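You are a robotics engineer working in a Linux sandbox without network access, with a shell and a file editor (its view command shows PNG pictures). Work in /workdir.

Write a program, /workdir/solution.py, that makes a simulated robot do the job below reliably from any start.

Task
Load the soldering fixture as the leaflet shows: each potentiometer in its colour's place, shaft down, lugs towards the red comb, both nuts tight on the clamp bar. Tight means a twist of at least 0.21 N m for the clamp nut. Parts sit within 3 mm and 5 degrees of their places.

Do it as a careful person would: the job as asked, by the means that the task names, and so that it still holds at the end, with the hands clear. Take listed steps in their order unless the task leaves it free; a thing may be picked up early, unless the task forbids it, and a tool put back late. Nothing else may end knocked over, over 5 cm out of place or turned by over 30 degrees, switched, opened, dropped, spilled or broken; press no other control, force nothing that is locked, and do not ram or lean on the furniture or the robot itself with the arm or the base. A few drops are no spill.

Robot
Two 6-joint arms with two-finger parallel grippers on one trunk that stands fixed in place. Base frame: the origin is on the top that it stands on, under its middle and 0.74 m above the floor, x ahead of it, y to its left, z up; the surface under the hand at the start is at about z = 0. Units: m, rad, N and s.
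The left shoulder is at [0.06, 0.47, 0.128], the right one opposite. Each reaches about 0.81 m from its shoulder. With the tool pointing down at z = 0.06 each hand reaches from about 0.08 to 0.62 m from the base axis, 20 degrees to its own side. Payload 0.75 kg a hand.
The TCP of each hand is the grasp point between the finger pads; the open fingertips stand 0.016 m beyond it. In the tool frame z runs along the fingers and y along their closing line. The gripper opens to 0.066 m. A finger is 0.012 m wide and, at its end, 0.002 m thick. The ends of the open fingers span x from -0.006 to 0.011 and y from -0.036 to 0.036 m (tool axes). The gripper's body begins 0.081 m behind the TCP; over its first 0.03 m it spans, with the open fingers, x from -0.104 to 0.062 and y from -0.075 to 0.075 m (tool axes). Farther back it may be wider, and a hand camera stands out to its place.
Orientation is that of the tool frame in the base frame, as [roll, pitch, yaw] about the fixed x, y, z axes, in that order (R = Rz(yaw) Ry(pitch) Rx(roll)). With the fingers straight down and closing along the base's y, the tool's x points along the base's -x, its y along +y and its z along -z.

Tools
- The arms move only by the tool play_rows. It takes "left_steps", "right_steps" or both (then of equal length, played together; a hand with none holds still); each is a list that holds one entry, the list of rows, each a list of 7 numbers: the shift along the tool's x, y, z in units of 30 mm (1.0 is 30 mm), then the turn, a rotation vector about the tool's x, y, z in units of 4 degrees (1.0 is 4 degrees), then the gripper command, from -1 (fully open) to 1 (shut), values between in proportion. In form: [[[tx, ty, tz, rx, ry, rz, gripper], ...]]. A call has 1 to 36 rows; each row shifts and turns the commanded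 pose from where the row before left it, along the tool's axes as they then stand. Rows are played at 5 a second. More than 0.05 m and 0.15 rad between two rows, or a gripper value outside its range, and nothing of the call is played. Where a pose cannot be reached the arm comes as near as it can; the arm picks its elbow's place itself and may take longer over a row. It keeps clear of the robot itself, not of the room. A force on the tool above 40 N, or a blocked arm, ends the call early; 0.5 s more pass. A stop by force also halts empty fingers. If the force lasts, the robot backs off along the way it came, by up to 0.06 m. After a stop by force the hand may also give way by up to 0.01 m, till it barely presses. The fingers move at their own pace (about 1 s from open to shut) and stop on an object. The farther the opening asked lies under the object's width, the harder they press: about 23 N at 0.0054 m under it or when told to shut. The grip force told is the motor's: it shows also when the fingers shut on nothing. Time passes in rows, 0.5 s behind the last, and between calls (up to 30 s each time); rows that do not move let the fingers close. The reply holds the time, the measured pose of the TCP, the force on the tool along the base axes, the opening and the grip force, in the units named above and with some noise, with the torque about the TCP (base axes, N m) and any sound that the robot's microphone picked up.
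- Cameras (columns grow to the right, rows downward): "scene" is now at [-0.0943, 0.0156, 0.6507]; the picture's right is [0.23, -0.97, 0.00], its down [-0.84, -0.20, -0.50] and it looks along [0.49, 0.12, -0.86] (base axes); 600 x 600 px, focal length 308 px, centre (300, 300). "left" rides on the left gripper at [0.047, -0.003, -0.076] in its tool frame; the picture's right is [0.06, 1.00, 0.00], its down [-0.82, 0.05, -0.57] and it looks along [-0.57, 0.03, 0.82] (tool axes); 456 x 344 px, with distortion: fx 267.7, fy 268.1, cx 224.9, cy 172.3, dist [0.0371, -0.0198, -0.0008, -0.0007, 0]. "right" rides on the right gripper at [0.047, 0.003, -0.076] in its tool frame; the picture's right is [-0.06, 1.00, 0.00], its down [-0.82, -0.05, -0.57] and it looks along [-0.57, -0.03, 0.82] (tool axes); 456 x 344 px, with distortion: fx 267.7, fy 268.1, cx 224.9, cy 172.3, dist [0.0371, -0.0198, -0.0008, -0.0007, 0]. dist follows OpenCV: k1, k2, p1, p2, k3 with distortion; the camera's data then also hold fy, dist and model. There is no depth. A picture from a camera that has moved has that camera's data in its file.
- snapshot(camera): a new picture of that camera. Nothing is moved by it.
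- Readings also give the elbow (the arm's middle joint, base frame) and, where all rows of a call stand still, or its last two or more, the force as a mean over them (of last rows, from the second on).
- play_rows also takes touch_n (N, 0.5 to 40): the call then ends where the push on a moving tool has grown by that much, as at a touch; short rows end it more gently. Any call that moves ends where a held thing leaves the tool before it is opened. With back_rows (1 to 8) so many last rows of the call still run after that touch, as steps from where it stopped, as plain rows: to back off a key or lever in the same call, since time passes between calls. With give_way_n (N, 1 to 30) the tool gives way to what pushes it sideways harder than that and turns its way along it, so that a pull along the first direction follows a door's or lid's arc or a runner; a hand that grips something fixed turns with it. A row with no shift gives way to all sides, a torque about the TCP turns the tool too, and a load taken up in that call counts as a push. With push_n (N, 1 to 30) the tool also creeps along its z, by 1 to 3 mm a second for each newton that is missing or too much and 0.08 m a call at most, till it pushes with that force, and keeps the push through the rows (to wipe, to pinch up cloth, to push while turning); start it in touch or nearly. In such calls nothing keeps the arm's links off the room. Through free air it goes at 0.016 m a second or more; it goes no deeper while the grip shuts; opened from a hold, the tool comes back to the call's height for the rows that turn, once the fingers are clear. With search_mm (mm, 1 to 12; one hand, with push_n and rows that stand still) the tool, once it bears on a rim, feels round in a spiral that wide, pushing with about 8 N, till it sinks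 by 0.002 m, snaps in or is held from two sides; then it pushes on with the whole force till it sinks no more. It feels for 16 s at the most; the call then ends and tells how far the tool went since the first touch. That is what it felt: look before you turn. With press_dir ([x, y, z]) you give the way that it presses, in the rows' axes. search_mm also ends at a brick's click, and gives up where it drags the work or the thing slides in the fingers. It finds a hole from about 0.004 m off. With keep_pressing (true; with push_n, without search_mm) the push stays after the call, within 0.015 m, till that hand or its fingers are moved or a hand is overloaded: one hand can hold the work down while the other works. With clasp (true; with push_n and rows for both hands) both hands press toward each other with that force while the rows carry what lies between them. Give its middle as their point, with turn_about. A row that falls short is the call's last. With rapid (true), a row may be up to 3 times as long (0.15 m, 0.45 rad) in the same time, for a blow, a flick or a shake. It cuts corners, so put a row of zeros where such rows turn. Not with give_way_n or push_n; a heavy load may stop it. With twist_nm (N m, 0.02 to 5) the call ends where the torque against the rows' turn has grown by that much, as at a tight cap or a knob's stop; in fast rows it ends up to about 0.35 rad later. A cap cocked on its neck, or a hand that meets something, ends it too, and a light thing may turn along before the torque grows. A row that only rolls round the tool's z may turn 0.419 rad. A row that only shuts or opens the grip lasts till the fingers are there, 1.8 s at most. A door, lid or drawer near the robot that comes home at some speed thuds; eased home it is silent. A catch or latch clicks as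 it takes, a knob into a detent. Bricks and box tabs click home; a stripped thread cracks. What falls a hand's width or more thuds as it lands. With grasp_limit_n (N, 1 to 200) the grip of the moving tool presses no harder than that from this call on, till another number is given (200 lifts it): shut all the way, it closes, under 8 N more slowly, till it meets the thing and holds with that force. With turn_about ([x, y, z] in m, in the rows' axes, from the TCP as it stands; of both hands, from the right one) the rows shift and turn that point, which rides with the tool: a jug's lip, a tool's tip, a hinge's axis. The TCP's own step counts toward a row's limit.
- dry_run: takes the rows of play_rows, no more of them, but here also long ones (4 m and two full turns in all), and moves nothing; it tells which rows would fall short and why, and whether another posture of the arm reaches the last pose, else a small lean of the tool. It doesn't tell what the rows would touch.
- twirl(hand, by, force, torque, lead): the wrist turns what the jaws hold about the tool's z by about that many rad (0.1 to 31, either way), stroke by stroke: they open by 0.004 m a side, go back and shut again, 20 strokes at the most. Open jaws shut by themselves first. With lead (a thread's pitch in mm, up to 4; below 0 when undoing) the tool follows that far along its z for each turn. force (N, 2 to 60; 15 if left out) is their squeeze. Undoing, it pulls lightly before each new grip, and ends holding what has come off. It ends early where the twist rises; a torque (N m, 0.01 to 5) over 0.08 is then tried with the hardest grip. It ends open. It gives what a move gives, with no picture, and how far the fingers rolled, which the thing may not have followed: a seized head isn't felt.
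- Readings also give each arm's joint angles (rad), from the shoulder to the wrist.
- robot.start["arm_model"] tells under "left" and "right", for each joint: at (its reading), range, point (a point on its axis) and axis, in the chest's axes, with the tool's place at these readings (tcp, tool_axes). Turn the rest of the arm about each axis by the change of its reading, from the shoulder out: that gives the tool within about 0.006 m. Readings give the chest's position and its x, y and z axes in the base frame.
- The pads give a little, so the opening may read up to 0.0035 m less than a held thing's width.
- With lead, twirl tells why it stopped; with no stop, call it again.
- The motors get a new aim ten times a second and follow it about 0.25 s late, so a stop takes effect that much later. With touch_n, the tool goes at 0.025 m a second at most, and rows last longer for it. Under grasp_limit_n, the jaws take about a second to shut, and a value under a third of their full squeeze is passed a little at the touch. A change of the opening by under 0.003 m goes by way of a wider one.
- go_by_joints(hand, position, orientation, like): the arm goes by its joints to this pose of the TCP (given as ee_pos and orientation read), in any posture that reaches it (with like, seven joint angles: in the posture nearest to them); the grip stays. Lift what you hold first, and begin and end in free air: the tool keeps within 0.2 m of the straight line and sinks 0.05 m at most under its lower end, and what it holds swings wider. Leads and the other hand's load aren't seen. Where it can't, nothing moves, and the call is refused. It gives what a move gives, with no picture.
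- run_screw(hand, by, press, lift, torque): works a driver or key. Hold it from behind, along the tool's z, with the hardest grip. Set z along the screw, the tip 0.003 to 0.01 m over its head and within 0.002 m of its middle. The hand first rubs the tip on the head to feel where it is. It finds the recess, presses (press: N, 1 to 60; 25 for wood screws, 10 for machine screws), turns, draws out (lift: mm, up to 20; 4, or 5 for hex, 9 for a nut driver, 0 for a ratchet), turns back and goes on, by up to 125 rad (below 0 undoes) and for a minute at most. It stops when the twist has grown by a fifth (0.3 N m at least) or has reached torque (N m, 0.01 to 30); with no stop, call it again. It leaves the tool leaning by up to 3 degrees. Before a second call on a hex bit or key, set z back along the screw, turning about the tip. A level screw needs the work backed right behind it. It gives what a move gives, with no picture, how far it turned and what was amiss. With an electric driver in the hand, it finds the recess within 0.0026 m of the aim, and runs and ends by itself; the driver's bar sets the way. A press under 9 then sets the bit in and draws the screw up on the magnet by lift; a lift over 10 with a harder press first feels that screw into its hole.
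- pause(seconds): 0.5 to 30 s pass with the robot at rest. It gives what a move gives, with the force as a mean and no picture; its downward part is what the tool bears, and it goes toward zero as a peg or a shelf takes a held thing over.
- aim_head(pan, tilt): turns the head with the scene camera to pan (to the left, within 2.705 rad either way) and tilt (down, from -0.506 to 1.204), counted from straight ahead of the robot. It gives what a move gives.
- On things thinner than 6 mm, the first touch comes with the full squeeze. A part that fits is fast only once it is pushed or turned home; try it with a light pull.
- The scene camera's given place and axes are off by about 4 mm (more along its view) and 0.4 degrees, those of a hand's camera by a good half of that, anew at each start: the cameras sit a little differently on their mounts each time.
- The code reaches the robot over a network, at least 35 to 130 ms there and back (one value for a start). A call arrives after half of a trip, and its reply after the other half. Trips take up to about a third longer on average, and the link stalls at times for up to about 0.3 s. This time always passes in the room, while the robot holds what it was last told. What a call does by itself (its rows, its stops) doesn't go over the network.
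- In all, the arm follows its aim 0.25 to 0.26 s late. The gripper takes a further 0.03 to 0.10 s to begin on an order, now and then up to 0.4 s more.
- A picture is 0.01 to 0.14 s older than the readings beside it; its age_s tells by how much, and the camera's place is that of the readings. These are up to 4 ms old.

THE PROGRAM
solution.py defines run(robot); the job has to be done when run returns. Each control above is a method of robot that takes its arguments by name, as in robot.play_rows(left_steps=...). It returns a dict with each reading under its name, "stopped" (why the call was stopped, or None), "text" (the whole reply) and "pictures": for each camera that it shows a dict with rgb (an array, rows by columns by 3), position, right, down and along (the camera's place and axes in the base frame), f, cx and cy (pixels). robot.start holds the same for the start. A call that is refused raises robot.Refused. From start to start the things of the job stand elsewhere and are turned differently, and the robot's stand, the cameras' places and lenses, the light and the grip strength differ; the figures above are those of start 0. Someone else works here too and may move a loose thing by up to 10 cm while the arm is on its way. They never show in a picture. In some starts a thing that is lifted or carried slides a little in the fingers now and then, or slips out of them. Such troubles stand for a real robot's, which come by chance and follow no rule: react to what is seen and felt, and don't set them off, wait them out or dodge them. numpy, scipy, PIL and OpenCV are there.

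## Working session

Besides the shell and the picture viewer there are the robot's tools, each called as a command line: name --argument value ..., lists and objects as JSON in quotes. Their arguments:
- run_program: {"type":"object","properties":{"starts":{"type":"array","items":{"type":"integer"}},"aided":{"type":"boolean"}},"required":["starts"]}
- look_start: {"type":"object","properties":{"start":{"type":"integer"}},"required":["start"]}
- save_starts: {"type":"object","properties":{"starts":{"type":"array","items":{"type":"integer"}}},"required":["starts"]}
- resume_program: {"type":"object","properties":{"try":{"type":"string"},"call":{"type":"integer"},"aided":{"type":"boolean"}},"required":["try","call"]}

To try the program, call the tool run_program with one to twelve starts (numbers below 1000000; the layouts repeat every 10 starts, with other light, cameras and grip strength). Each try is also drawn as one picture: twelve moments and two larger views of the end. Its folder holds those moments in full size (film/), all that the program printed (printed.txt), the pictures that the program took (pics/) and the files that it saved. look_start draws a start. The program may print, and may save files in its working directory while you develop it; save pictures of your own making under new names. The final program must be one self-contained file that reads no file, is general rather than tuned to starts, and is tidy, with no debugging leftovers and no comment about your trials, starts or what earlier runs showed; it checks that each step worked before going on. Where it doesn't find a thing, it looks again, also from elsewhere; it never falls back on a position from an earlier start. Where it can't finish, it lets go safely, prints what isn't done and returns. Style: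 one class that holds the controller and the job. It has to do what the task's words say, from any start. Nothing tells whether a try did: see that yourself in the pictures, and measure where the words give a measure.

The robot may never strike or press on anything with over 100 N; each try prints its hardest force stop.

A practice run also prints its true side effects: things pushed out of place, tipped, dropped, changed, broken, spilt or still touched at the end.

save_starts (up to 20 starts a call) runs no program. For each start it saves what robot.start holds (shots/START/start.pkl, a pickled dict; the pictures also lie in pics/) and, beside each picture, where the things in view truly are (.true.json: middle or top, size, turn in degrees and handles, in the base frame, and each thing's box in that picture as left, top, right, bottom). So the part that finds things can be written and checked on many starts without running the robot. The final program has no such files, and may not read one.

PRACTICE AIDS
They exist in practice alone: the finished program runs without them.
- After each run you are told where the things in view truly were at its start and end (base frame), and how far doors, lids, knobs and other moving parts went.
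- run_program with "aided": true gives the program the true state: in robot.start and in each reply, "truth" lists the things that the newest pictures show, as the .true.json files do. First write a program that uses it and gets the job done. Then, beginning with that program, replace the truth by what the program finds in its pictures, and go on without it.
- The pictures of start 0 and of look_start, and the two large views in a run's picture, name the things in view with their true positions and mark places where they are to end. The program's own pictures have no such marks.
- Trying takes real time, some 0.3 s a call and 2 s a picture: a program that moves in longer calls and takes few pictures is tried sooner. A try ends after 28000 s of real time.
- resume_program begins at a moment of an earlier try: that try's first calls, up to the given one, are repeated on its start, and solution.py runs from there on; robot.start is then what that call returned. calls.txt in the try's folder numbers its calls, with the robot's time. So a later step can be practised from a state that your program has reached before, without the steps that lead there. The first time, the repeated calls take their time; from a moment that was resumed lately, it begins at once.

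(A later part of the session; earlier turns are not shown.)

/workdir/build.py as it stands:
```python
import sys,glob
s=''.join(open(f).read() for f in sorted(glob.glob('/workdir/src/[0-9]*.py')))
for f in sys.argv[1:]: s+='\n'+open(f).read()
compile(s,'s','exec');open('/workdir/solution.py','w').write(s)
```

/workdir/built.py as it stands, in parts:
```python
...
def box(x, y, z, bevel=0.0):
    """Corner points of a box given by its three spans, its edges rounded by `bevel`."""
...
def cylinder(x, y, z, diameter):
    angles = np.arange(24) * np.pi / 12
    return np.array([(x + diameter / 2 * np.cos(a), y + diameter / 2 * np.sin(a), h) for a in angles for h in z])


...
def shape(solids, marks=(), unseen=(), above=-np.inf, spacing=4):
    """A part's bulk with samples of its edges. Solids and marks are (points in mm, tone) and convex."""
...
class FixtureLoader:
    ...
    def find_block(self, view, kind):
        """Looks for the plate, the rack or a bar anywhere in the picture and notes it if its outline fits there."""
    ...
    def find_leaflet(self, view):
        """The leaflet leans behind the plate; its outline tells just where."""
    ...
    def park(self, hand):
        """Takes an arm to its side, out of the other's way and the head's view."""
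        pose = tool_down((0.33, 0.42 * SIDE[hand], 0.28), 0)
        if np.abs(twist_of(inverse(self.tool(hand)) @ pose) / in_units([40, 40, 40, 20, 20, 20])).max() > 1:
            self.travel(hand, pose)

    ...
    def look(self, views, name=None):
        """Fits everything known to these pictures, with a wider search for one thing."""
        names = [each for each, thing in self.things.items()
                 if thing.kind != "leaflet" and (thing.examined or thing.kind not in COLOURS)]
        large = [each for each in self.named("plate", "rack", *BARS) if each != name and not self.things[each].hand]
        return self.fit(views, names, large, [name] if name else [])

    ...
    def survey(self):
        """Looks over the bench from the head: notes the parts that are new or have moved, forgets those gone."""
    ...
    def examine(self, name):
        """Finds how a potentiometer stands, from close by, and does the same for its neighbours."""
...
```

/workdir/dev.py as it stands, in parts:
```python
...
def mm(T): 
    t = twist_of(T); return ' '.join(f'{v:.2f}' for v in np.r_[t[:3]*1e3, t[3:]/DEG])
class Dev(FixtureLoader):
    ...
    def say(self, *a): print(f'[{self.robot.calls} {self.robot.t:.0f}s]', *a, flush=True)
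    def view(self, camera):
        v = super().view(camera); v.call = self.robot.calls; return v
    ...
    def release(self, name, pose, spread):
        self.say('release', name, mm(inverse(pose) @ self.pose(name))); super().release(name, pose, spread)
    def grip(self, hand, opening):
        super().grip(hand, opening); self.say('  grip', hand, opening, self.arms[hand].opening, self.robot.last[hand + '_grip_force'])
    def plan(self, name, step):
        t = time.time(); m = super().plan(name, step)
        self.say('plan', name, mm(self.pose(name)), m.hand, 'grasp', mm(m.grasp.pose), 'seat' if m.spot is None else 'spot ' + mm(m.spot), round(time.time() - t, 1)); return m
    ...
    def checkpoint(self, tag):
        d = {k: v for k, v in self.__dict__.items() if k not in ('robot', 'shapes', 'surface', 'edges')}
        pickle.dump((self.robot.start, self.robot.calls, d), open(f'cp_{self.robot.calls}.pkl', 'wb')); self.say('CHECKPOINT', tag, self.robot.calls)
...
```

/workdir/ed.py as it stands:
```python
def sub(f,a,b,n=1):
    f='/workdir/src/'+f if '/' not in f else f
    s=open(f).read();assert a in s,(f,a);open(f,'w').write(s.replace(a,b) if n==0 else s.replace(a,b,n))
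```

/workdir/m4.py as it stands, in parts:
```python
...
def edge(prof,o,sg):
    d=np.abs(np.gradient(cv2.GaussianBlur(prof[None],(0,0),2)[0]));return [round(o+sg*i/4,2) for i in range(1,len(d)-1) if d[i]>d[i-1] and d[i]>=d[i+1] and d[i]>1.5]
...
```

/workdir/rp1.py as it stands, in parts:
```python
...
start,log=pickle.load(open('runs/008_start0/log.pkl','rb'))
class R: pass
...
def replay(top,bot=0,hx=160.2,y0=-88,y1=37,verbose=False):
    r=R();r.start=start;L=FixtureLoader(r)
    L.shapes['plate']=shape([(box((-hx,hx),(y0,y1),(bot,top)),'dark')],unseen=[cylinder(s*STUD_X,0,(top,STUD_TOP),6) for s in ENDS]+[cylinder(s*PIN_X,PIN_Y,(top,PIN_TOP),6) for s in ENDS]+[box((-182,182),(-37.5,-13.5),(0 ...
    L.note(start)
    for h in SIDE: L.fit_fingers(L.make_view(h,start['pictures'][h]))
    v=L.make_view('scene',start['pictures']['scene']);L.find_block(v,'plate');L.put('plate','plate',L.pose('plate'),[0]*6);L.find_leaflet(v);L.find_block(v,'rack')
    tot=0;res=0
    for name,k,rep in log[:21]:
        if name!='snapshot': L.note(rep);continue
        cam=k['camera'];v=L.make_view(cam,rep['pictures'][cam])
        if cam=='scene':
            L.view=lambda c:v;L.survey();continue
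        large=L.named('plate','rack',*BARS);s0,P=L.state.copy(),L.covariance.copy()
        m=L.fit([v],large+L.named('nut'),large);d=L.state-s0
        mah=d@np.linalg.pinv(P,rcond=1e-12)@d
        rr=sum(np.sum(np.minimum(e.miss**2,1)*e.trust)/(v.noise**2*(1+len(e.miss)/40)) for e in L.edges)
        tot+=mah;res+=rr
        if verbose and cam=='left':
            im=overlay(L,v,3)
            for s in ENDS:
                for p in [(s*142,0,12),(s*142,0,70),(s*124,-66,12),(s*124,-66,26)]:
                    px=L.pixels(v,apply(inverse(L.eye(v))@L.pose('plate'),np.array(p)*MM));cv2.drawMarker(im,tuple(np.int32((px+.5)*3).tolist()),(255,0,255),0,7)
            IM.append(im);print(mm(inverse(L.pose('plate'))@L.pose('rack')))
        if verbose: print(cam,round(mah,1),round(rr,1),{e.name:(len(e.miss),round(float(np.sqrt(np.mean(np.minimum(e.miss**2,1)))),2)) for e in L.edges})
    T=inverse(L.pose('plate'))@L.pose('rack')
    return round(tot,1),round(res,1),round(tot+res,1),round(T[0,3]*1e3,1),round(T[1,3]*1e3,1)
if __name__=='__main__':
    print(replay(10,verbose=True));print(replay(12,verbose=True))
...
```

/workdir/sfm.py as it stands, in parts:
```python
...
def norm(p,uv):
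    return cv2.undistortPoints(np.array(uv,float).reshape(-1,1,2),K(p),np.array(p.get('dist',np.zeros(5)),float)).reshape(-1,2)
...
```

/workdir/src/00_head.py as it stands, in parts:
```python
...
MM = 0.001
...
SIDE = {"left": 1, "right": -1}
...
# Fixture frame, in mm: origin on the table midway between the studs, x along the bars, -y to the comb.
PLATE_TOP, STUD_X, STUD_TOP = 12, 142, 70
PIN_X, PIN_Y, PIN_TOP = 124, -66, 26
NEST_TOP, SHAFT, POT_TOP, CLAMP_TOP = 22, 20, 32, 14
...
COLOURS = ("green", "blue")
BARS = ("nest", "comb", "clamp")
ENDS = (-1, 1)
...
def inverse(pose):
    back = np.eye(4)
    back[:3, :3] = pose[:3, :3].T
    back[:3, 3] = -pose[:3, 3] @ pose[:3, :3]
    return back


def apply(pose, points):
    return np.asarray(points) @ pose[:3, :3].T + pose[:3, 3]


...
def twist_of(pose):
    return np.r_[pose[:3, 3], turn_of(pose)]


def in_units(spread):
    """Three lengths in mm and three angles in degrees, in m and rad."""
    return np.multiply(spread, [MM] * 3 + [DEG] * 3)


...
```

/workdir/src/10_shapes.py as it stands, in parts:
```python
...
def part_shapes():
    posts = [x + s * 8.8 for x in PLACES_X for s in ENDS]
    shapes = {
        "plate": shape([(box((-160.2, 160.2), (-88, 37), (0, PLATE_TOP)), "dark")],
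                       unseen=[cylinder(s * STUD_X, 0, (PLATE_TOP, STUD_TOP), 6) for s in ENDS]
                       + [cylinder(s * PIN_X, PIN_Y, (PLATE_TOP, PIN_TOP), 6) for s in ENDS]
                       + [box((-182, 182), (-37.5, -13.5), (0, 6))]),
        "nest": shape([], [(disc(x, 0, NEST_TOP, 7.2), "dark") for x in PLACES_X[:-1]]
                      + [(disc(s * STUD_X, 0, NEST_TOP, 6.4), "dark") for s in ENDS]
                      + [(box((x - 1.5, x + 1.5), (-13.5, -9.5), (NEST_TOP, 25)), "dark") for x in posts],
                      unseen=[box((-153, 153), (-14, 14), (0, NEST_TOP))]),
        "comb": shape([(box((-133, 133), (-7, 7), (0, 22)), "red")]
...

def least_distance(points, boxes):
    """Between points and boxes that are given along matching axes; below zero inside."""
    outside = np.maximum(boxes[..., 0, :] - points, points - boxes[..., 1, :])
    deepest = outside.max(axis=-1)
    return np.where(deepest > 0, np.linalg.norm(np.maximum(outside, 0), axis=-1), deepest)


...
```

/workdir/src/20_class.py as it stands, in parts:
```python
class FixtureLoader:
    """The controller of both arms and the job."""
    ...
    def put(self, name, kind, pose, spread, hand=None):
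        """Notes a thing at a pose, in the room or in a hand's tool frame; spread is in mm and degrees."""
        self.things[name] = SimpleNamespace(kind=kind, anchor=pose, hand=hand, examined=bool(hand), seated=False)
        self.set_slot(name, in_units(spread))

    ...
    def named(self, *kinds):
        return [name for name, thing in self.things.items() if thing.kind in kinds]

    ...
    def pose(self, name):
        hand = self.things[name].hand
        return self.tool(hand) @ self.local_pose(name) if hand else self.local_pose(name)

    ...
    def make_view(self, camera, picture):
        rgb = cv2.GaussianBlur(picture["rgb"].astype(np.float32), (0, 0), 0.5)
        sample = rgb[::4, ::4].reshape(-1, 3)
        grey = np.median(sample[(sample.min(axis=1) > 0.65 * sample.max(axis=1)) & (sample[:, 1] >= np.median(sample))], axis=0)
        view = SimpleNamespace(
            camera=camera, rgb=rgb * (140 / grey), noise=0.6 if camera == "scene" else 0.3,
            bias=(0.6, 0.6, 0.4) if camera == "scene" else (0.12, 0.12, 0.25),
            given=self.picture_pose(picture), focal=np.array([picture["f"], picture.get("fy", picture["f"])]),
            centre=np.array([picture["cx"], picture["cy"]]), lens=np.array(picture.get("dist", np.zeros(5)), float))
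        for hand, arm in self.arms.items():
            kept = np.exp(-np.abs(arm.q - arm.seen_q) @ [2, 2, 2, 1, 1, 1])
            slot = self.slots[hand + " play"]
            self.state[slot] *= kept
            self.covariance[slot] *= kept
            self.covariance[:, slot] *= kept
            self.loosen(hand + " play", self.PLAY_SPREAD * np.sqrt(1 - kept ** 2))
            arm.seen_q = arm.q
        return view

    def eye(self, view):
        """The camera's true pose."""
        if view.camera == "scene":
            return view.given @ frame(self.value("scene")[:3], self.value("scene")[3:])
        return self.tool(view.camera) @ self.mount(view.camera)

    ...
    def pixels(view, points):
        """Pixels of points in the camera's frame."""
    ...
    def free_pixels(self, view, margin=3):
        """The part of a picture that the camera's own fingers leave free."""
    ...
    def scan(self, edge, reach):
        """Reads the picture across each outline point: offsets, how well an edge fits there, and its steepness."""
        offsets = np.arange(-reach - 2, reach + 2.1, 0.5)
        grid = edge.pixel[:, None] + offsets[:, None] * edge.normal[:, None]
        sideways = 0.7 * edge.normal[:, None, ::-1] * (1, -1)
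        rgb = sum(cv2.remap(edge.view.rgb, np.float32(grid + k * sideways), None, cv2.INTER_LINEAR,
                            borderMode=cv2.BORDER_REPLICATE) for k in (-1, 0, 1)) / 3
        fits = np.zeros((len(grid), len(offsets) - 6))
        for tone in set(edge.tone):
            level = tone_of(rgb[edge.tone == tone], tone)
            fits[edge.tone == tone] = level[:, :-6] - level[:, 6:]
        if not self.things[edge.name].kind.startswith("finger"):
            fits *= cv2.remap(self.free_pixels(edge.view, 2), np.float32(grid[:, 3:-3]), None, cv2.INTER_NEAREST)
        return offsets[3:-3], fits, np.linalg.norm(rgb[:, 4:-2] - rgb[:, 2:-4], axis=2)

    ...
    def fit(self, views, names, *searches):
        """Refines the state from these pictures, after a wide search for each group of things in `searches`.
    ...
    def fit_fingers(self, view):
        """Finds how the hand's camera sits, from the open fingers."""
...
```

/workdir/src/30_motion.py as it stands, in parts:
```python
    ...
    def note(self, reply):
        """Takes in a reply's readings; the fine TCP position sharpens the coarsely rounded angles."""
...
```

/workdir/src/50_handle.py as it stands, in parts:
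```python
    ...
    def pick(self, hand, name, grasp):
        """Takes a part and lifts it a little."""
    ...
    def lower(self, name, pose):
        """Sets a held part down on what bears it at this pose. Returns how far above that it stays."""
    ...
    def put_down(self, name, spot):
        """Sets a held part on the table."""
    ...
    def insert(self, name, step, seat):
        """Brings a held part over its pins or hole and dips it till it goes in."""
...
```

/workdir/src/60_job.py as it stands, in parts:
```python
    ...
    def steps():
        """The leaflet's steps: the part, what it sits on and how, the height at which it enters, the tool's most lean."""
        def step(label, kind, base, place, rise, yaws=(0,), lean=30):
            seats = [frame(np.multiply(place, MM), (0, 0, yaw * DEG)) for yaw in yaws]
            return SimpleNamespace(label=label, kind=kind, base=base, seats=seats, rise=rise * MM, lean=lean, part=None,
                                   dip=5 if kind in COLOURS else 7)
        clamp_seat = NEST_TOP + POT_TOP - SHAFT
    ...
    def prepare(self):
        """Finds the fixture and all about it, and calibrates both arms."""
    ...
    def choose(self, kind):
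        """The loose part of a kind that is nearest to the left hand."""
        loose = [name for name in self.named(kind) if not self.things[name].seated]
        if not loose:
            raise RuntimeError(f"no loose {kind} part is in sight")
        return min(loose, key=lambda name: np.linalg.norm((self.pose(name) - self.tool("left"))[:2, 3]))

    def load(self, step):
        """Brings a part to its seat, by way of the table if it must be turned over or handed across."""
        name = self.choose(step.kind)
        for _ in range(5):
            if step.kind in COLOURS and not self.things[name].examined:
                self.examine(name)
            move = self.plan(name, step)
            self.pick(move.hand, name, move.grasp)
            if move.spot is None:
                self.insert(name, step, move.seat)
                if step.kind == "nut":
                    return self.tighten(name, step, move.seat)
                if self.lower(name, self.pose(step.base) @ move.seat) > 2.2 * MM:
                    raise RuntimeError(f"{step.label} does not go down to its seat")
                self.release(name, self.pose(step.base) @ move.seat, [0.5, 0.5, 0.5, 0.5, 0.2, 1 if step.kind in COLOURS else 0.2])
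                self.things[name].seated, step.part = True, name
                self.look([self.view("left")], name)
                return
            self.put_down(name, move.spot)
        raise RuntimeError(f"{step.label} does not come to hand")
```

View /workdir/tmp/m.jpg

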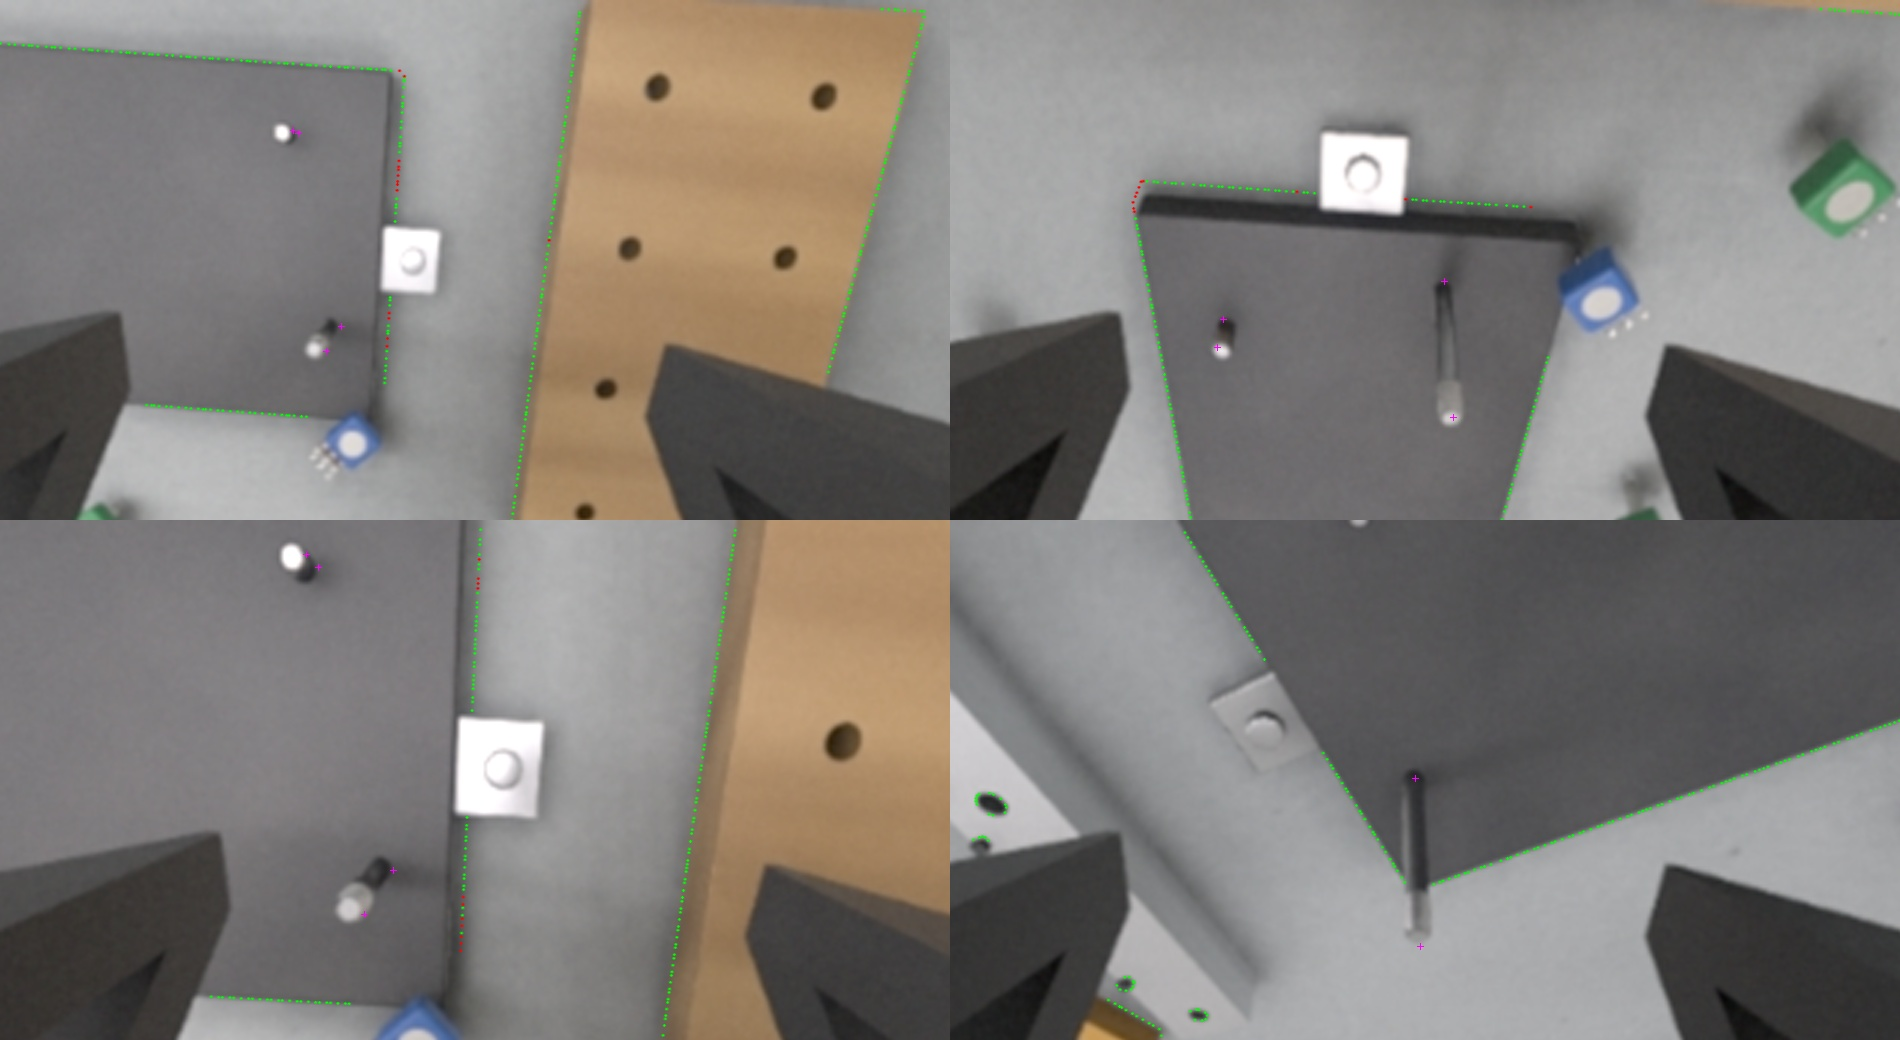

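```bash
cd /workdir; python - <<'E'
from ed import sub
sub('20_class.py',"""        offsets = np.arange(-reach - 2, reach + 2.1, 0.5)
""","""        offsets = np.arange(-reach - 5, reach + 5.1, 0.5)
""")
sub('20_class.py',"""        fits = np.zeros((len(grid), len(offsets) - 6))
""","""        fits = np.zeros((len(grid), len(offsets) - 18))
""")
sub('20_class.py',"""            fits[edge.tone == tone] = level[:, :-6] - level[:, 6:]
""","""            step, slope = level[:, 6:-12] - level[:, 12:-6], level[:, :-18] - level[:, 18:]
            fits[edge.tone == tone] = step - np.maximum(slope - step, 0) * 0.6
""")
sub('20_class.py',"np.float32(grid[:, 3:-3])","np.float32(grid[:, 9:-9])")
sub('20_class.py',"return offsets[3:-3], fits, np.linalg.norm(rgb[:, 4:-2] - rgb[:, 2:-4], axis=2)","return offsets[9:-9], fits, np.linalg.norm(rgb[:, 10:-8] - rgb[:, 8:-10], axis=2)")
sub('20_class.py','''"""Reads the picture across each outline point: offsets, how well an edge fits there, and its steepness."""''','''"""Reads the picture across each outline point: offsets, how well a sharp edge fits there, and its steepness."""''')
sub('20_class.py',"(0.6, 0.6, 0.4)","(0.6, 0.6, 0.6)")
sub('./rp1.py',"        if verbose and cam=='left':","""        for s in ENDS:
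            for p in [(s*142,0,67),(s*124,-66,26)]:
                pc=apply(inverse(L.eye(v))@L.pose('plate'),np.array(p)*MM);px=L.pixels(v,pc)
                if verbose and 12<px[0]<444 and 12<px[1]<332 and L.free_pixels(v)[int(px[1]),int(px[0])]:
                    c=cv2.resize((255*(cv2.getRectSubPix(rep['pictures'][cam]['rgb'],(31,31),tuple(px))/255)**.7).astype(np.uint8)[...,::-1],None,fx=7,fy=7,interpolation=cv2.INTER_CUBIC)
                    for q in L.pixels(v,apply(inverse(L.eye(v))@L.pose('plate'),cylinder(p[0],p[1],(p[2],),6)[::2]*MM)): cv2.circle(c,tuple(np.int32((q-px+15.5)*7).tolist()),1,(255,0,255),-1)
                    CR.append(c)
        if verbose and cam=='left':""")
sub('./rp1.py',"IM=[]","IM=[];CR=[]")
E
python -c "
from rp1 import *
print(replay(12,0,160,-87.5,36.5,True));print(len(CR));CR+=[CR[0]*0]*(-len(CR)%7);cv2.imwrite('tmp/m.jpg',np.vstack([np.hstack(CR[i:i+7]) for i in range(0,len(CR),7)]))"
```

```text
right 4.3 107.8 {'plate': (131, 0.08), 'nest': (120, 0.35), 'comb': (144, 0.34), 'clamp': (160, 0.25), 'nut 9': (38, 0.27), 'nut 10': (62, 0.22)}
right 1.3 72.1 {'plate': (206, 0.1), 'nest': (104, 0.23), 'clamp': (133, 0.32), 'nut 9': (44, 0.36)}
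right 1.9 107.8 {'plate': (73, 0.13), 'nest': (177, 0.23), 'comb': (120, 0.45), 'clamp': (228, 0.59), 'nut 9': (14, 0.33)}
right 5.0 43.7 {'plate': (172, 0.23), 'nest': (271, 0.19), 'nut 10': (49, 0.32)}
-274.75 -10.22 -0.00 -0.00 0.00 -0.12
left 2.5 32.9 {'plate': (184, 0.27), 'rack': (192, 0.29)}
-275.80 -10.44 -0.01 -0.01 0.00 0.10
left 10.3 146.2 {'plate': (233, 0.22), 'rack': (17, 0.29), 'nest': (90, 0.42), 'comb': (140, 0.63), 'nut 9': (34, 0.42), 'nut 10': (15, 0.3)}
-275.64 -10.52 -0.01 -0.02 0.00 0.12
left 2.5 45.6 {'plate': (74, 0.61), 'rack': (162, 0.23)}
-275.55 -10.48 -0.01 -0.02 0.01 0.09
left 9.1 147.8 {'plate': (159, 0.08), 'nest': (123, 0.26), 'comb': (11, 0.59), 'clamp': (74, 0.37), 'nut 9': (71, 0.55)}
(np.float64(37.0), np.float64(703.9), np.float64(740.9), np.float64(-275.6), np.float64(-10.5))
13
```

View /workdir/tmp/m.jpg

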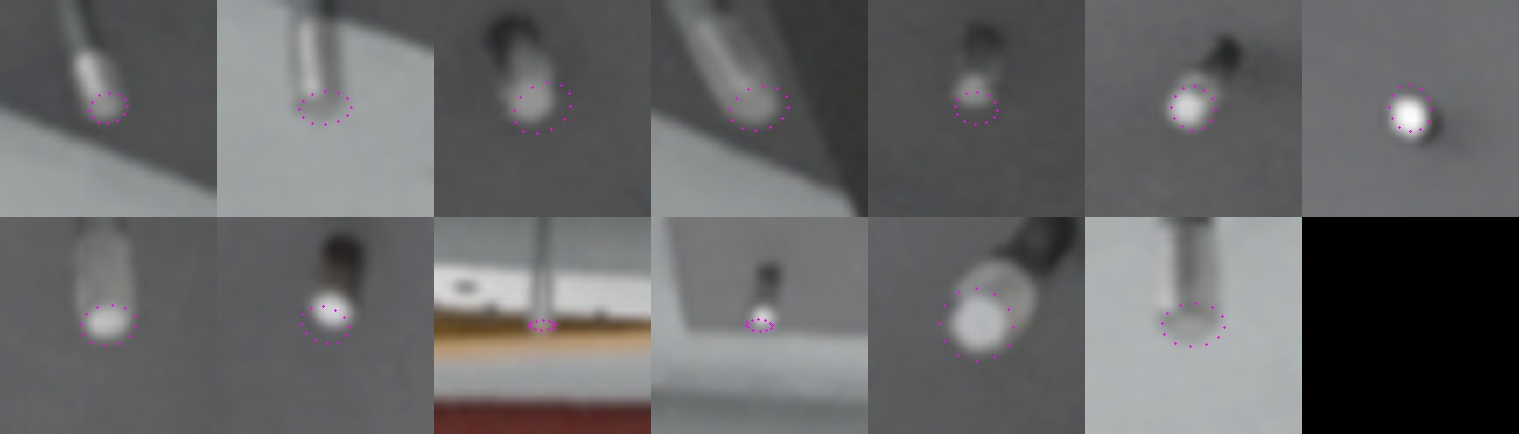

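```bash
cd /workdir; cat > rp4.py <<'E'
from rp1 import *
import rp1
from scipy.optimize import least_squares
r=R();r.start=start;L=FixtureLoader(r)
L.shapes['plate']=shape([(box((-160,160),(-87.5,36.5),(0,12)),'dark')],unseen=[box((-182,182),(-37.5,-13.5),(0,6))])
L.note(start)
for h in SIDE: L.fit_fingers(L.make_view(h,start['pictures'][h]))
v=L.make_view('scene',start['pictures']['scene']);L.find_block(v,'plate');L.put('plate','plate',L.pose('plate'),[0]*6);L.find_leaflet(v);L.find_block(v,'rack')
obs={}
for rnd in range(2):
  for name,k,rep in log[:21]:
    if name!='snapshot': L.note(rep);continue
    cam=k['camera'];v=L.make_view(cam,rep['pictures'][cam])
    if cam=='scene':
        if rnd==0: L.view=lambda c:v;L.survey()
        continue
    large=L.named('plate','rack',*BARS);L.fit([v],large+L.named('nut'),large)
    if rnd:
      for s in ENDS:
        for p in [(s*142,0,67),(s*124,-66,24)]:
            T=inverse(L.eye(v))@L.pose('plate');px=L.pixels(v,apply(T,np.array(p)*MM))
            if 12<px[0]<444 and 12<px[1]<332 and L.free_pixels(v)[int(px[1]),int(px[0])]:
                c=cv2.getRectSubPix(v.rgb.mean(axis=2).astype(np.float32),(13,13),tuple(px));bg=np.median(np.r_[c[0],c[-1],c[:,0],c[:,-1]])
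                if c[4:9,4:9].max()>1.5*bg:
                    w=np.clip(c-(0.7*c[4:9,4:9].max()+.3*bg),0,None)>0;y,x=np.nonzero(w)
                    obs.setdefault(p,[]).append((v,T,px+(x.mean()-6,y.mean()-6),np.sqrt(w.sum()/np.pi)*2*apply(T,np.array(p)*MM)[2]/v.focal[0]*1e3))
for p,o in obs.items():
    f=lambda x:np.concatenate([L.pixels(v,apply(T,x*MM))-px for v,T,px,_ in o]+[(x-p)*0.02])
    s=least_squares(f,np.array(p,float));print(p,len(o),s.x,s.fun[:-3],np.array([a[3] for a in o]))
E
python rp4.py
```

```text
(142, 0, 67) 2 [146.61  -1.65  68.83] [ 0.06 -0.11 -0.04  0.07] [6.54 5.71]
(124, -66, 24) 3 [124.47 -65.23  23.41] [-0.22  0.1   0.3   0.18  0.03 -0.19] [3.85 3.34 2.58]
(-124, -66, 24) 3 [-126.18  -65.13   27.32] [-0.49 -1.19  1.61  0.02 -0.41  1.38] [12.21  3.7   3.08]
(-142, 0, 67) 3 [-142.56   -0.06   67.  ] [ 0.38 -0.02  0.41  0.07 -0.2  -0.29] [3.48 3.11 3.94]
```

```bash
cd /workdir; python - <<'E'
from ed import sub
sub('00_head.py',"PLATE_TOP, STUD_X, STUD_TOP = 12, 142, 70","PLATE_TOP, STUD_X, STUD_TOP = 12, 142, 67")
sub('00_head.py',"PIN_X, PIN_Y, PIN_TOP = 124, -66, 26","PIN_X, PIN_Y, PIN_TOP = 124, -65.4, 24")
sub('10_shapes.py',"box((-160.2, 160.2), (-88, 37), (0, PLATE_TOP))","box((-160, 160), (-87.5, 36.5), (0, PLATE_TOP))")
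sub('10_shapes.py',"np.inf)\n\n\n\ndef least","np.inf)\n\n\ndef least")
s=open('src/60_job.py').read()
a=s.index("    def load(self, step):")
s=s[:a]+'''    def load(self, step):
        """Brings a part to its seat, by way of the table if it must be turned over or handed across."""
        name = self.choose(step.kind)
        for _ in range(5):
            if step.kind in COLOURS and not self.things[name].examined:
                self.examine(name)
            move = self.plan(name, step)
            self.pick(move.hand, name, move.grasp)
            if move.spot is None:
                self.insert(name, step, move.seat)
                return self.tighten(name, step, move.seat) if step.kind == "nut" else self.seat(name, step, move.seat)
            self.put_down(name, move.spot)
        raise RuntimeError(f"{step.label} does not come to hand")

    def seat(self, name, step, seat):
        """Lowers a part that has gone in to its seat, lets go and checks how it sits."""
        if self.lower(name, self.pose(step.base) @ seat) > 6 * MM:
            raise RuntimeError(f"{step.label} does not go down to its seat")
        self.release(name, self.pose(step.base) @ seat, [0.5, 0.5, 1, 1.5, 1.5, 2] if step.kind in COLOURS else [0.4, 0.4, 0.3, 0.5, 0.1, 0.2])
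        match = self.look([self.view("left")], name).get(name, 0)
        error = twist_of(inverse(self.pose(step.base) @ seat) @ self.pose(name))
        if match < self.MATCH or np.any(np.abs(error) > in_units([2, 2, 2.2, 4, 4, 4.3])):
            raise RuntimeError(f"{step.label} does not sit right")
        self.things[name].seated, step.part = True, name
'''
s=s.replace("dip=5 if kind in COLOURS else 7","dip=5")
open('src/60_job.py','w').write(s)
sub('./dev.py',"    def grip(self","""    def seat(self, name, step, seat):
        try: super().seat(name, step, seat)
        finally: self.say('SEAT', name, mm(inverse(self.pose(step.base) @ seat) @ self.pose(name)))
    def grip(self""")
E
cat > e2.py <<'E'
RESUME=None
def experiment(L):
    L.prepare();L.todo=L.steps();L.checkpoint('prepared')
    for step in L.todo[:11]:
        for k in range(3):
            try: L.load(step);break
            except RuntimeError as e:
                print('TROUBLE',e)
                if 'moved' not in str(e): raise
                L.park('left');L.park('right');L.survey()
        L.checkpoint(step.label)
E
python build.py dev.py e2.py
```

```text
(no output)
```

run_program --starts '[0]'

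```text
start 0: the program ran to its end; ended at 562 s after 346 calls; force stops 0; side effects: none; picture: runs/013_start0/film.png
truly, at the start (base frame, m): nest bar middle [0.205, -0.105, 0.013], turned -4.0 degrees; clamp bar middle [0.225, -0.197, 0.007], turned 13.0 degrees; lead comb middle [0.294, -0.278, 0.014], turned -177.0 degrees; green potentiometer middle [0.141, 0.342, 0.016], turned 21.0 degrees; green potentiometer middle [0.395, 0.313, 0.016], turned 61.0 degrees; blue potentiometer middle [0.352, 0.523, 0.016], turned 94.0 degrees; green potentiometer middle [0.389, 0.175, 0.016], turned 38.0 degrees; blue potentiometer middle [0.44, 0.332, 0.016], turned -13.0 degrees; blue potentiometer middle [0.343, 0.28, 0.016], turned 44.0 degrees; green potentiometer middle [0.247, 0.542, 0.016], turned 86.0 degrees; blue potentiometer middle [0.157, 0.233, 0.016], turned -151.0 degrees; clamp nut middle [0.138, 0.082, 0.008], turned 68.0 degrees; clamp nut middle [0.377, 0.122, 0.008], turned 94.0 degrees; thumb nut middle [0.403, -0.468, 0.008], turned 90.0 degrees; thumb nut middle [0.338, -0.468, 0.008], turned 90.0 degrees; spacer middle [0.273, -0.468, 0.017], turned 90.0 degrees
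truly, at the end (base frame, m): nest bar middle [0.298, 0.129, 0.025], turned -90.0 degrees; clamp bar middle [0.298, 0.13, 0.053], turned -90.0 degrees; lead comb middle [0.233, 0.13, 0.026], turned 90.0 degrees; green potentiometer middle [0.293, 0.145, 0.03], turned -90.0 degrees; green potentiometer middle [0.293, 0.206, 0.03], turned -90.0 degrees; blue potentiometer middle [0.292, 0.02, 0.03], turned -89.0 degrees; green potentiometer middle [0.293, 0.238, 0.03], turned -90.0 degrees; blue potentiometer middle [0.292, 0.083, 0.03], turned -90.0 degrees; blue potentiometer middle [0.292, 0.114, 0.03], turned -90.0 degrees; green potentiometer middle [0.292, 0.052, 0.03], turned -89.0 degrees; blue potentiometer middle [0.292, 0.176, 0.03], turned -90.0 degrees; clamp nut middle [0.138, 0.082, 0.008], turned 68.0 degrees; clamp nut middle [0.377, 0.122, 0.008], turned 94.0 degrees; fixture leaflet middle [0.582, 0.13, 0.133], turned -90.0 degrees; potentiometer rack middle [0.288, 0.405, 0.012], turned -90.0 degrees; dimmer board middle [0.308, -0.365, 0.029], turned 0.0 degrees
44s]   route right 0.018 2 [273.22 -54.56 140.33] [ 1.11  0.11  1.83 -0.05  0.68  0.05] 0.0
[330 547s]   glide r 12  dq [ -9.97 -10.48   1.61   7.5   11.82 -20.85] miss mm [ 2.14 -4.13  3.09] F [0.9, 1.1, 1.6]
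[333 547s]   fit 94 ['left', 'right', 'scene'] {'plate': 0.97, 'rack': 0.97, 'comb': 0.67, 'clamp': 0.79, 'green 2': 0.7, 'blue 7': 0.47, 'nut 9': 0.93, 'nest': 0.65, 'green 3': 0.85, 'green 4': 0.83, 'blue 5': 0.71, 'blue 6': 0.92, 'blue 8': 0.73, 'nut 10': 1.0} dl 0.98 -0.26 0.27 -0.10 -0.09 -0.03 dr 0.01 -0.33 0.10 -0.02 -0.01 0.01 | in hand -0.37 -0.04 0.24 0.03 -0.04 0.06
[334 551s]   glide l 4  dq [-1.7  -2.81  2.76 -0.75  2.5  -4.33] miss mm [-1.42  0.51  0.4 ] F [-0.8, -1.5, 0.9]
[337 551s]   fit 95 ['left', 'right', 'scene'] {'plate': 0.98, 'rack': 0.99, 'comb': 0.68, 'clamp': 0.78, 'green 1': 0.62, 'green 2': 0.57, 'blue 7': 0.4, 'nut 9': 0.91, 'nest': 0.55, 'green 3': 0.85, 'green 4': 0.69, 'blue 5': 0.66, 'blue 6': 0.84, 'nut 10': 1.0} dl 0.05 0.06 -0.12 0.06 -0.00 -0.00 dr -0.28 -0.17 0.03 -0.01 -0.00 0.05 | in hand 0.41 0.02 0.13 0.13 0.00 0.00
[338 553s]   glide l 1  dq [-0.97 -1.43  1.85  0.06 -0.61 -4.4 ] miss mm [-0.55  0.09  0.08] F [-0.4, -0.2, 0.4]
[339 554s]   glide l 1  dq [ 0.96  1.77 -0.27  2.04  1.09 -1.95] miss mm [ 0.51  0.63 -0.67] F [0.0, 0.7, 0.2]
[340 555s]   glide l 1  dq [ 0.88  0.28  0.4  -0.3  -5.13 -0.46] miss mm [ 0.78 -0.53 -0.22] F [-0.6, 0.2, 0.2]
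[341 556s]   glide l 1  dq [ 0.96  2.24  1.11 -5.69  4.34  2.66] miss mm [-1.3   0.66 -1.25] F [-1.3, 0.8, -0.7]
[341 556s]  settled -0.70 -1.46 -1.87 -0.51 0.20 0.02
[342 557s]   glide l 4 touch dq [-1.07  1.01 -2.01  1.83  0.07 -2.03] miss mm [ 0.25 -0.53  0.13] F [-0.6, -1.0, 1.1]
[342 557s]  touched clamp 0.53 0.28 0.13 0.11 0.01 0.01 z 62.5 push 1.1
[343 559s]   glide l 6 touch dq [ 1.11 -3.68  1.72 -0.36 -0.14 -1.34] miss mm [0.14 0.49 1.08] F [-1.9, -0.5, 8.2]
[343 559s]  touched clamp -0.45 0.17 1.08 0.06 -0.11 0.15 z 46.3 push 8.2
[343 559s] release clamp -0.45 0.17 -0.12 0.06 -0.11 0.15
[344 560s]   grip left 0.025 0.0254 0.1
[345 562s]   glide l 5  dq [-0.02 -1.98  1.4   1.    1.04  0.76] miss mm [-0.2   0.56  0.43] F [-0.4, 1.1, -2.4]
[346 562s]   fit 96 ['left'] {'plate': 0.99, 'rack': 1.0, 'nest': 0.65, 'comb': 0.88, 'clamp': 0.75, 'green 1': 0.28, 'green 2': 0.16, 'green 4': 0.31, 'blue 7': 0.0, 'blue 8': 0.0, 'nut 9': 0.89} dl 0.11 0.15 -0.08 0.13 -0.08 0.08
[346 562s] SEAT clamp -0.06 0.01 0.04 -0.00 0.01 0.01
[346 562s] CHECKPOINT the clamp bar 346
```

```bash
cd /workdir; grep -v "glide\|route\|grip\| fit " runs/013_start0/printed.txt | cut -c1-200 | head -150
```

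```text
[21 39s] CHECKPOINT prepared 21
[21 39s] plan nest 200.22 -106.02 0.01 0.00 -0.04 -4.15 right grasp 2.60 0.00 22.00 0.00 180.00 0.00 spot 98.00 38.00 0.00 0.00 0.00 110.00 1.0
[28 53s]  settled 0.10 0.02 1.17 -0.16 -0.09 -0.00
[35 67s]  settled 1.13 -0.09 0.85 -0.11 -0.12 0.13
[36 69s]  touched nest 0.20 -0.62 2.04 0.12 -0.10 -0.06 z 0.8 push 5.3
[37 70s]  touched nest 0.18 -0.64 3.75 0.02 -0.05 -0.10 z 0.7 push 10.3
[37 70s] release nest 0.00 0.00 0.75 0.02 -0.05 -0.10
[39 72s] plan nest 98.54 38.39 0.00 0.00 0.00 110.00 left grasp -2.60 0.00 22.00 -180.00 0.00 0.00 seat 0.1
[46 87s]  settled 0.26 -0.12 0.15 0.00 -0.03 0.28
[62 110s]  settled -0.75 0.38 -1.97 0.01 0.07 0.02
[63 112s]  touched nest 1.02 0.11 0.88 0.05 -0.12 0.05 z 62.9 push -3.0
[64 115s]  touched nest 0.19 -0.52 2.06 0.05 -0.38 0.11 z 12.9 push -1.0
[65 116s]  touched nest 1.29 -0.03 3.47 0.29 -0.44 0.00 z 12.5 push 3.0
[65 116s] release nest 1.29 -0.03 0.47 0.29 -0.44 0.00
[68 120s] SEAT nest 0.60 0.04 0.19 0.02 0.09 -0.01
[68 120s] CHECKPOINT the nest bar 68
[68 120s] plan comb 288.47 -277.95 -0.00 -0.01 0.03 2.65 right grasp 2.60 0.00 22.00 0.00 180.00 0.00 spot 122.00 -34.00 0.00 0.00 0.00 110.00 0.8
[74 132s]  settled -0.52 0.04 -0.25 -0.06 -0.13 -0.11
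[81 145s]  settled -0.44 0.43 -0.23 -0.04 0.11 0.19
[82 146s]  touched comb -0.32 -0.30 0.96 0.06 0.03 0.00 z -0.2 push 2.3
[82 146s] release comb 0.00 0.00 -0.24 0.06 0.03 0.00
[84 150s] plan comb 122.40 -34.20 0.00 0.00 0.00 110.00 left grasp -2.60 0.00 22.00 -180.00 0.00 0.00 seat 0.2
[93 168s]  settled -0.90 -0.82 -0.86 0.29 -0.11 0.10
[105 186s]  settled -0.16 0.34 -0.10 -0.09 -0.10 -0.02
[106 188s]  touched comb 0.54 0.89 0.83 0.22 -0.11 -0.20 z 19.8 push 0.4
[107 190s]  touched comb 0.71 0.77 1.71 0.27 -0.18 -0.26 z 12.5 push 2.1
[107 190s] release comb 0.71 0.77 0.51 0.27 -0.18 -0.26
[110 193s] SEAT comb 0.57 0.57 -0.45 0.04 -0.13 0.00
[110 193s] CHECKPOINT the comb 110
[113 200s] plan green 2 379.68 179.74 -0.01 0.03 -0.04 37.56 left grasp 2.60 0.00 42.00 0.00 180.00 0.00 seat 0.5
[117 208s]  settled 0.24 0.08 -0.48 0.04 0.09 0.09
[127 222s]  settled 0.50 0.19 -1.50 0.22 0.25 0.36
[128 224s]  touched green 2 -0.44 0.48 -0.04 0.16 0.17 0.37 z 29.6 push 1.5
[129 226s]  touched green 2 0.21 0.45 0.69 0.14 0.02 0.22 z 14.1 push 2.1
[129 226s] release green 2 0.21 0.44 -0.51 0.14 0.02 0.22
[132 228s] SEAT green 2 -0.14 0.09 -0.69 -0.55 0.02 0.33
[132 228s] CHECKPOINT the green potentiometer for place 1 132
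[134 232s] plan green 1 382.94 311.86 -1.64 -5.60 7.65 60.31 left grasp -0.00 -2.60 42.00 127.28 127.28 -0.00 seat 0.5
[141 241s]  settled 0.35 -0.25 1.05 -0.06 0.36 0.11
[151 257s]  settled -0.06 -0.12 0.06 -0.25 -0.50 -0.07
[152 258s]  touched green 1 0.39 1.22 3.78 0.25 -0.38 0.03 z 33.3 push 9.3
[153 260s]  touched green 1 -0.74 -0.28 0.57 0.26 -0.08 0.01 z 45.1 push -2.3
[157 264s]  settled -0.30 0.08 -1.15 -0.73 -0.17 0.13
[158 266s]  touched green 1 1.92 2.45 4.97 0.42 -0.28 -0.08 z 34.5 push 13.8
[159 267s]  touched green 1 0.47 -0.08 2.10 0.33 -0.21 -0.14 z 46.6 push -3.4
[165 273s]  settled -0.64 -0.41 -1.32 -0.45 0.11 -0.10
[166 274s]  touched green 1 1.33 0.67 -0.30 -0.11 -0.03 -0.06 z 29.2 push 2.2
[167 276s]  touched green 1 0.76 0.43 1.25 0.19 -0.03 0.12 z 14.5 push 9.7
[167 276s] release green 1 0.77 0.42 0.05 0.19 -0.03 0.12
[170 279s] SEAT green 1 0.39 0.08 -0.49 -0.31 0.30 -0.34
[170 279s] CHECKPOINT the green potentiometer for place 2 170
[172 283s] plan green 4 131.08 348.73 -0.01 0.02 -0.06 22.55 left grasp -0.00 -7.23 40.27 -116.40 -116.40 -20.53 seat 0.4
[180 297s]  settled 0.40 0.74 1.26 -0.10 0.41 -0.18
[187 309s]  settled 0.30 0.23 0.14 -0.10 0.24 -0.17
[188 311s]  touched green 4 1.06 -0.03 -1.06 -0.06 0.07 -0.24 z 28.3 push 1.7
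[189 313s]  touched green 4 0.18 0.58 0.98 0.18 -0.29 0.33 z 14.1 push 8.8
[189 313s] release green 4 0.18 0.57 -0.22 0.18 -0.29 0.33
[192 316s] SEAT green 4 -0.01 0.13 -0.85 -0.37 -0.16 0.35
[192 316s] CHECKPOINT the green potentiometer for place 4 192
[194 321s] plan green 3 235.98 543.95 -0.01 -0.00 0.01 85.91 left grasp -7.23 0.00 40.27 177.27 -0.00 31.26 seat 0.4
[199 327s]  settled -0.16 0.34 0.48 -0.30 0.04 -0.11
[209 344s]  settled -0.66 0.80 -1.45 -0.39 1.40 -0.15
[210 346s]  touched green 3 0.79 -0.33 3.76 -0.10 -0.23 0.17 z 33.0 push 1.9
[211 348s]  touched green 3 0.27 -1.06 1.32 -0.17 -0.16 0.01 z 45.5 push -2.7
[214 351s]  settled -0.34 0.08 -0.44 -0.02 0.22 0.10
[215 353s]  touched green 3 0.64 -0.39 0.43 -0.33 0.21 0.31 z 29.7 push 1.9
[216 355s]  touched green 3 0.09 -0.75 1.26 -0.28 0.08 0.29 z 14.3 push 4.3
[216 355s] release green 3 0.10 -0.75 0.06 -0.28 0.08 0.29
[219 357s] SEAT green 3 -0.05 -0.18 -0.60 0.48 0.38 1.50
[219 357s] CHECKPOINT the green potentiometer for place 7 219
[221 360s] plan blue 8 154.46 228.25 -0.02 -0.03 0.28 -150.99 left grasp 2.60 0.00 42.00 0.00 180.00 0.00 seat 0.6
[228 374s]  settled -0.04 -0.62 -0.05 -0.06 0.21 -0.16
[237 386s]  settled -0.31 -0.18 -0.77 -0.13 -0.15 0.12
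[238 388s]  touched blue 8 1.08 0.10 0.40 0.07 -0.13 0.24 z 29.8 push 2.3
[239 390s]  touched blue 8 0.38 -0.18 1.09 0.16 -0.07 0.08 z 14.3 push 8.2
[239 390s] release blue 8 0.38 -0.18 -0.11 0.16 -0.07 0.08
[242 393s] SEAT blue 8 0.26 -0.22 -0.87 0.03 -0.23 0.63
[242 393s] CHECKPOINT the blue potentiometer for place 3 242
[242 393s] plan blue 7 333.21 285.05 -0.13 1.08 0.92 43.93 left grasp 2.60 0.00 42.00 0.00 180.00 0.00 seat 0.6
[246 403s]  settled 0.05 0.10 -0.54 0.24 0.07 -0.01
[253 416s]  settled 0.12 0.21 0.79 -0.23 0.11 0.11
[254 417s]  touched blue 7 1.19 -0.37 -0.73 -0.15 0.04 0.10 z 28.6 push 1.0
[255 419s]  touched blue 7 -0.01 0.09 0.59 0.05 0.02 0.05 z 13.8 push 3.4
[255 419s] release blue 7 -0.01 0.09 -0.61 0.05 0.02 0.05
[258 422s] SEAT blue 7 -0.08 -0.28 -0.86 0.09 -0.05 0.72
[258 422s] CHECKPOINT the blue potentiometer for place 5 258
[260 425s] plan blue 5 436.94 339.08 -0.01 -0.02 -0.11 -13.45 left grasp 2.60 0.00 42.00 0.00 180.00 0.00 seat 0.6
[265 434s]  settled 0.41 0.25 0.69 -0.04 0.11 -0.01
[273 445s]  settled 0.17 -0.26 -1.94 -0.34 0.20 -0.09
[274 447s]  touched blue 5 0.56 0.10 0.53 -0.09 0.26 -0.05 z 29.9 push 1.7
[275 449s]  touched blue 5 0.27 -0.08 0.44 -0.27 0.33 0.32 z 13.6 push 7.2
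[275 449s] release blue 5 0.27 -0.08 -0.76 -0.27 0.33 0.32
[278 452s] SEAT blue 5 0.25 -0.09 -0.48 -0.01 -0.15 0.51
[278 452s] CHECKPOINT the blue potentiometer for place 6 278
[280 456s] plan blue 6 340.78 524.17 -0.01 0.01 0.01 93.90 left grasp -4.99 0.00 41.34 179.32 -0.00 15.69 seat 0.4
[285 463s]  settled -0.11 -0.09 0.87 -0.31 0.48 0.15
[296 482s]  settled 0.81 -0.25 0.08 -0.38 -0.08 -0.12
[297 484s]  touched blue 6 0.72 -0.83 -0.47 -0.20 -0.06 0.03 z 28.9 push 1.5
[298 486s]  touched blue 6 0.84 -0.23 1.66 -0.20 -0.04 -0.08 z 14.8 push 8.2
[298 486s] release blue 6 0.84 -0.24 0.46 -0.20 -0.04 -0.08
[301 489s] SEAT blue 6 0.19 -0.60 -0.23 0.39 0.63 0.07
[301 489s] CHECKPOINT the blue potentiometer for place 8 301
[301 489s] plan clamp 219.40 -197.22 0.02 0.01 -0.08 12.90 right grasp 2.60 0.00 20.00 0.00 180.00 0.00 spot 98.00 2.00 0.00 0.00 0.00 100.00 0.7
[307 500s]  settled -0.13 0.11 -0.12 -0.36 -0.13 -0.16
[314 512s]  settled -0.43 -0.24 -0.48 -0.09 0.10 0.21
[315 513s]  touched clamp -0.25 0.25 4.50 -0.12 0.12 0.25 z 3.3 push 0.7
[316 514s]  touched clamp -0.14 -1.00 5.59 -0.12 -0.04 0.16 z 2.6 push 0.9
[317 516s]  touched clamp -0.17 -1.39 6.59 -0.14 -0.06 0.14 z 1.6 push 0.0
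[317 516s] release clamp 0.00 0.00 1.59 -0.14 -0.06 0.14
[319 519s] plan clamp 99.40 2.07 0.00 0.00 0.00 100.00 left grasp -2.60 0.00 20.00 -180.00 0.00 0.00 seat 0.2
[326 533s]  settled -0.02 0.23 0.96 -0.43 0.29 0.16
[341 556s]  settled -0.70 -1.46 -1.87 -0.51 0.20 0.02
[342 557s]  touched clamp 0.53 0.28 0.13 0.11 0.01 0.01 z 62.5 push 1.1
[343 559s]  touched clamp -0.45 0.17 1.08 0.06 -0.11 0.15 z 46.3 push 8.2
[343 559s] release clamp -0.45 0.17 -0.12 0.06 -0.11 0.15
[346 562s] SEAT clamp -0.06 0.01 0.04 -0.00 0.01 0.01
[346 562s] CHECKPOINT the clamp bar 346
```

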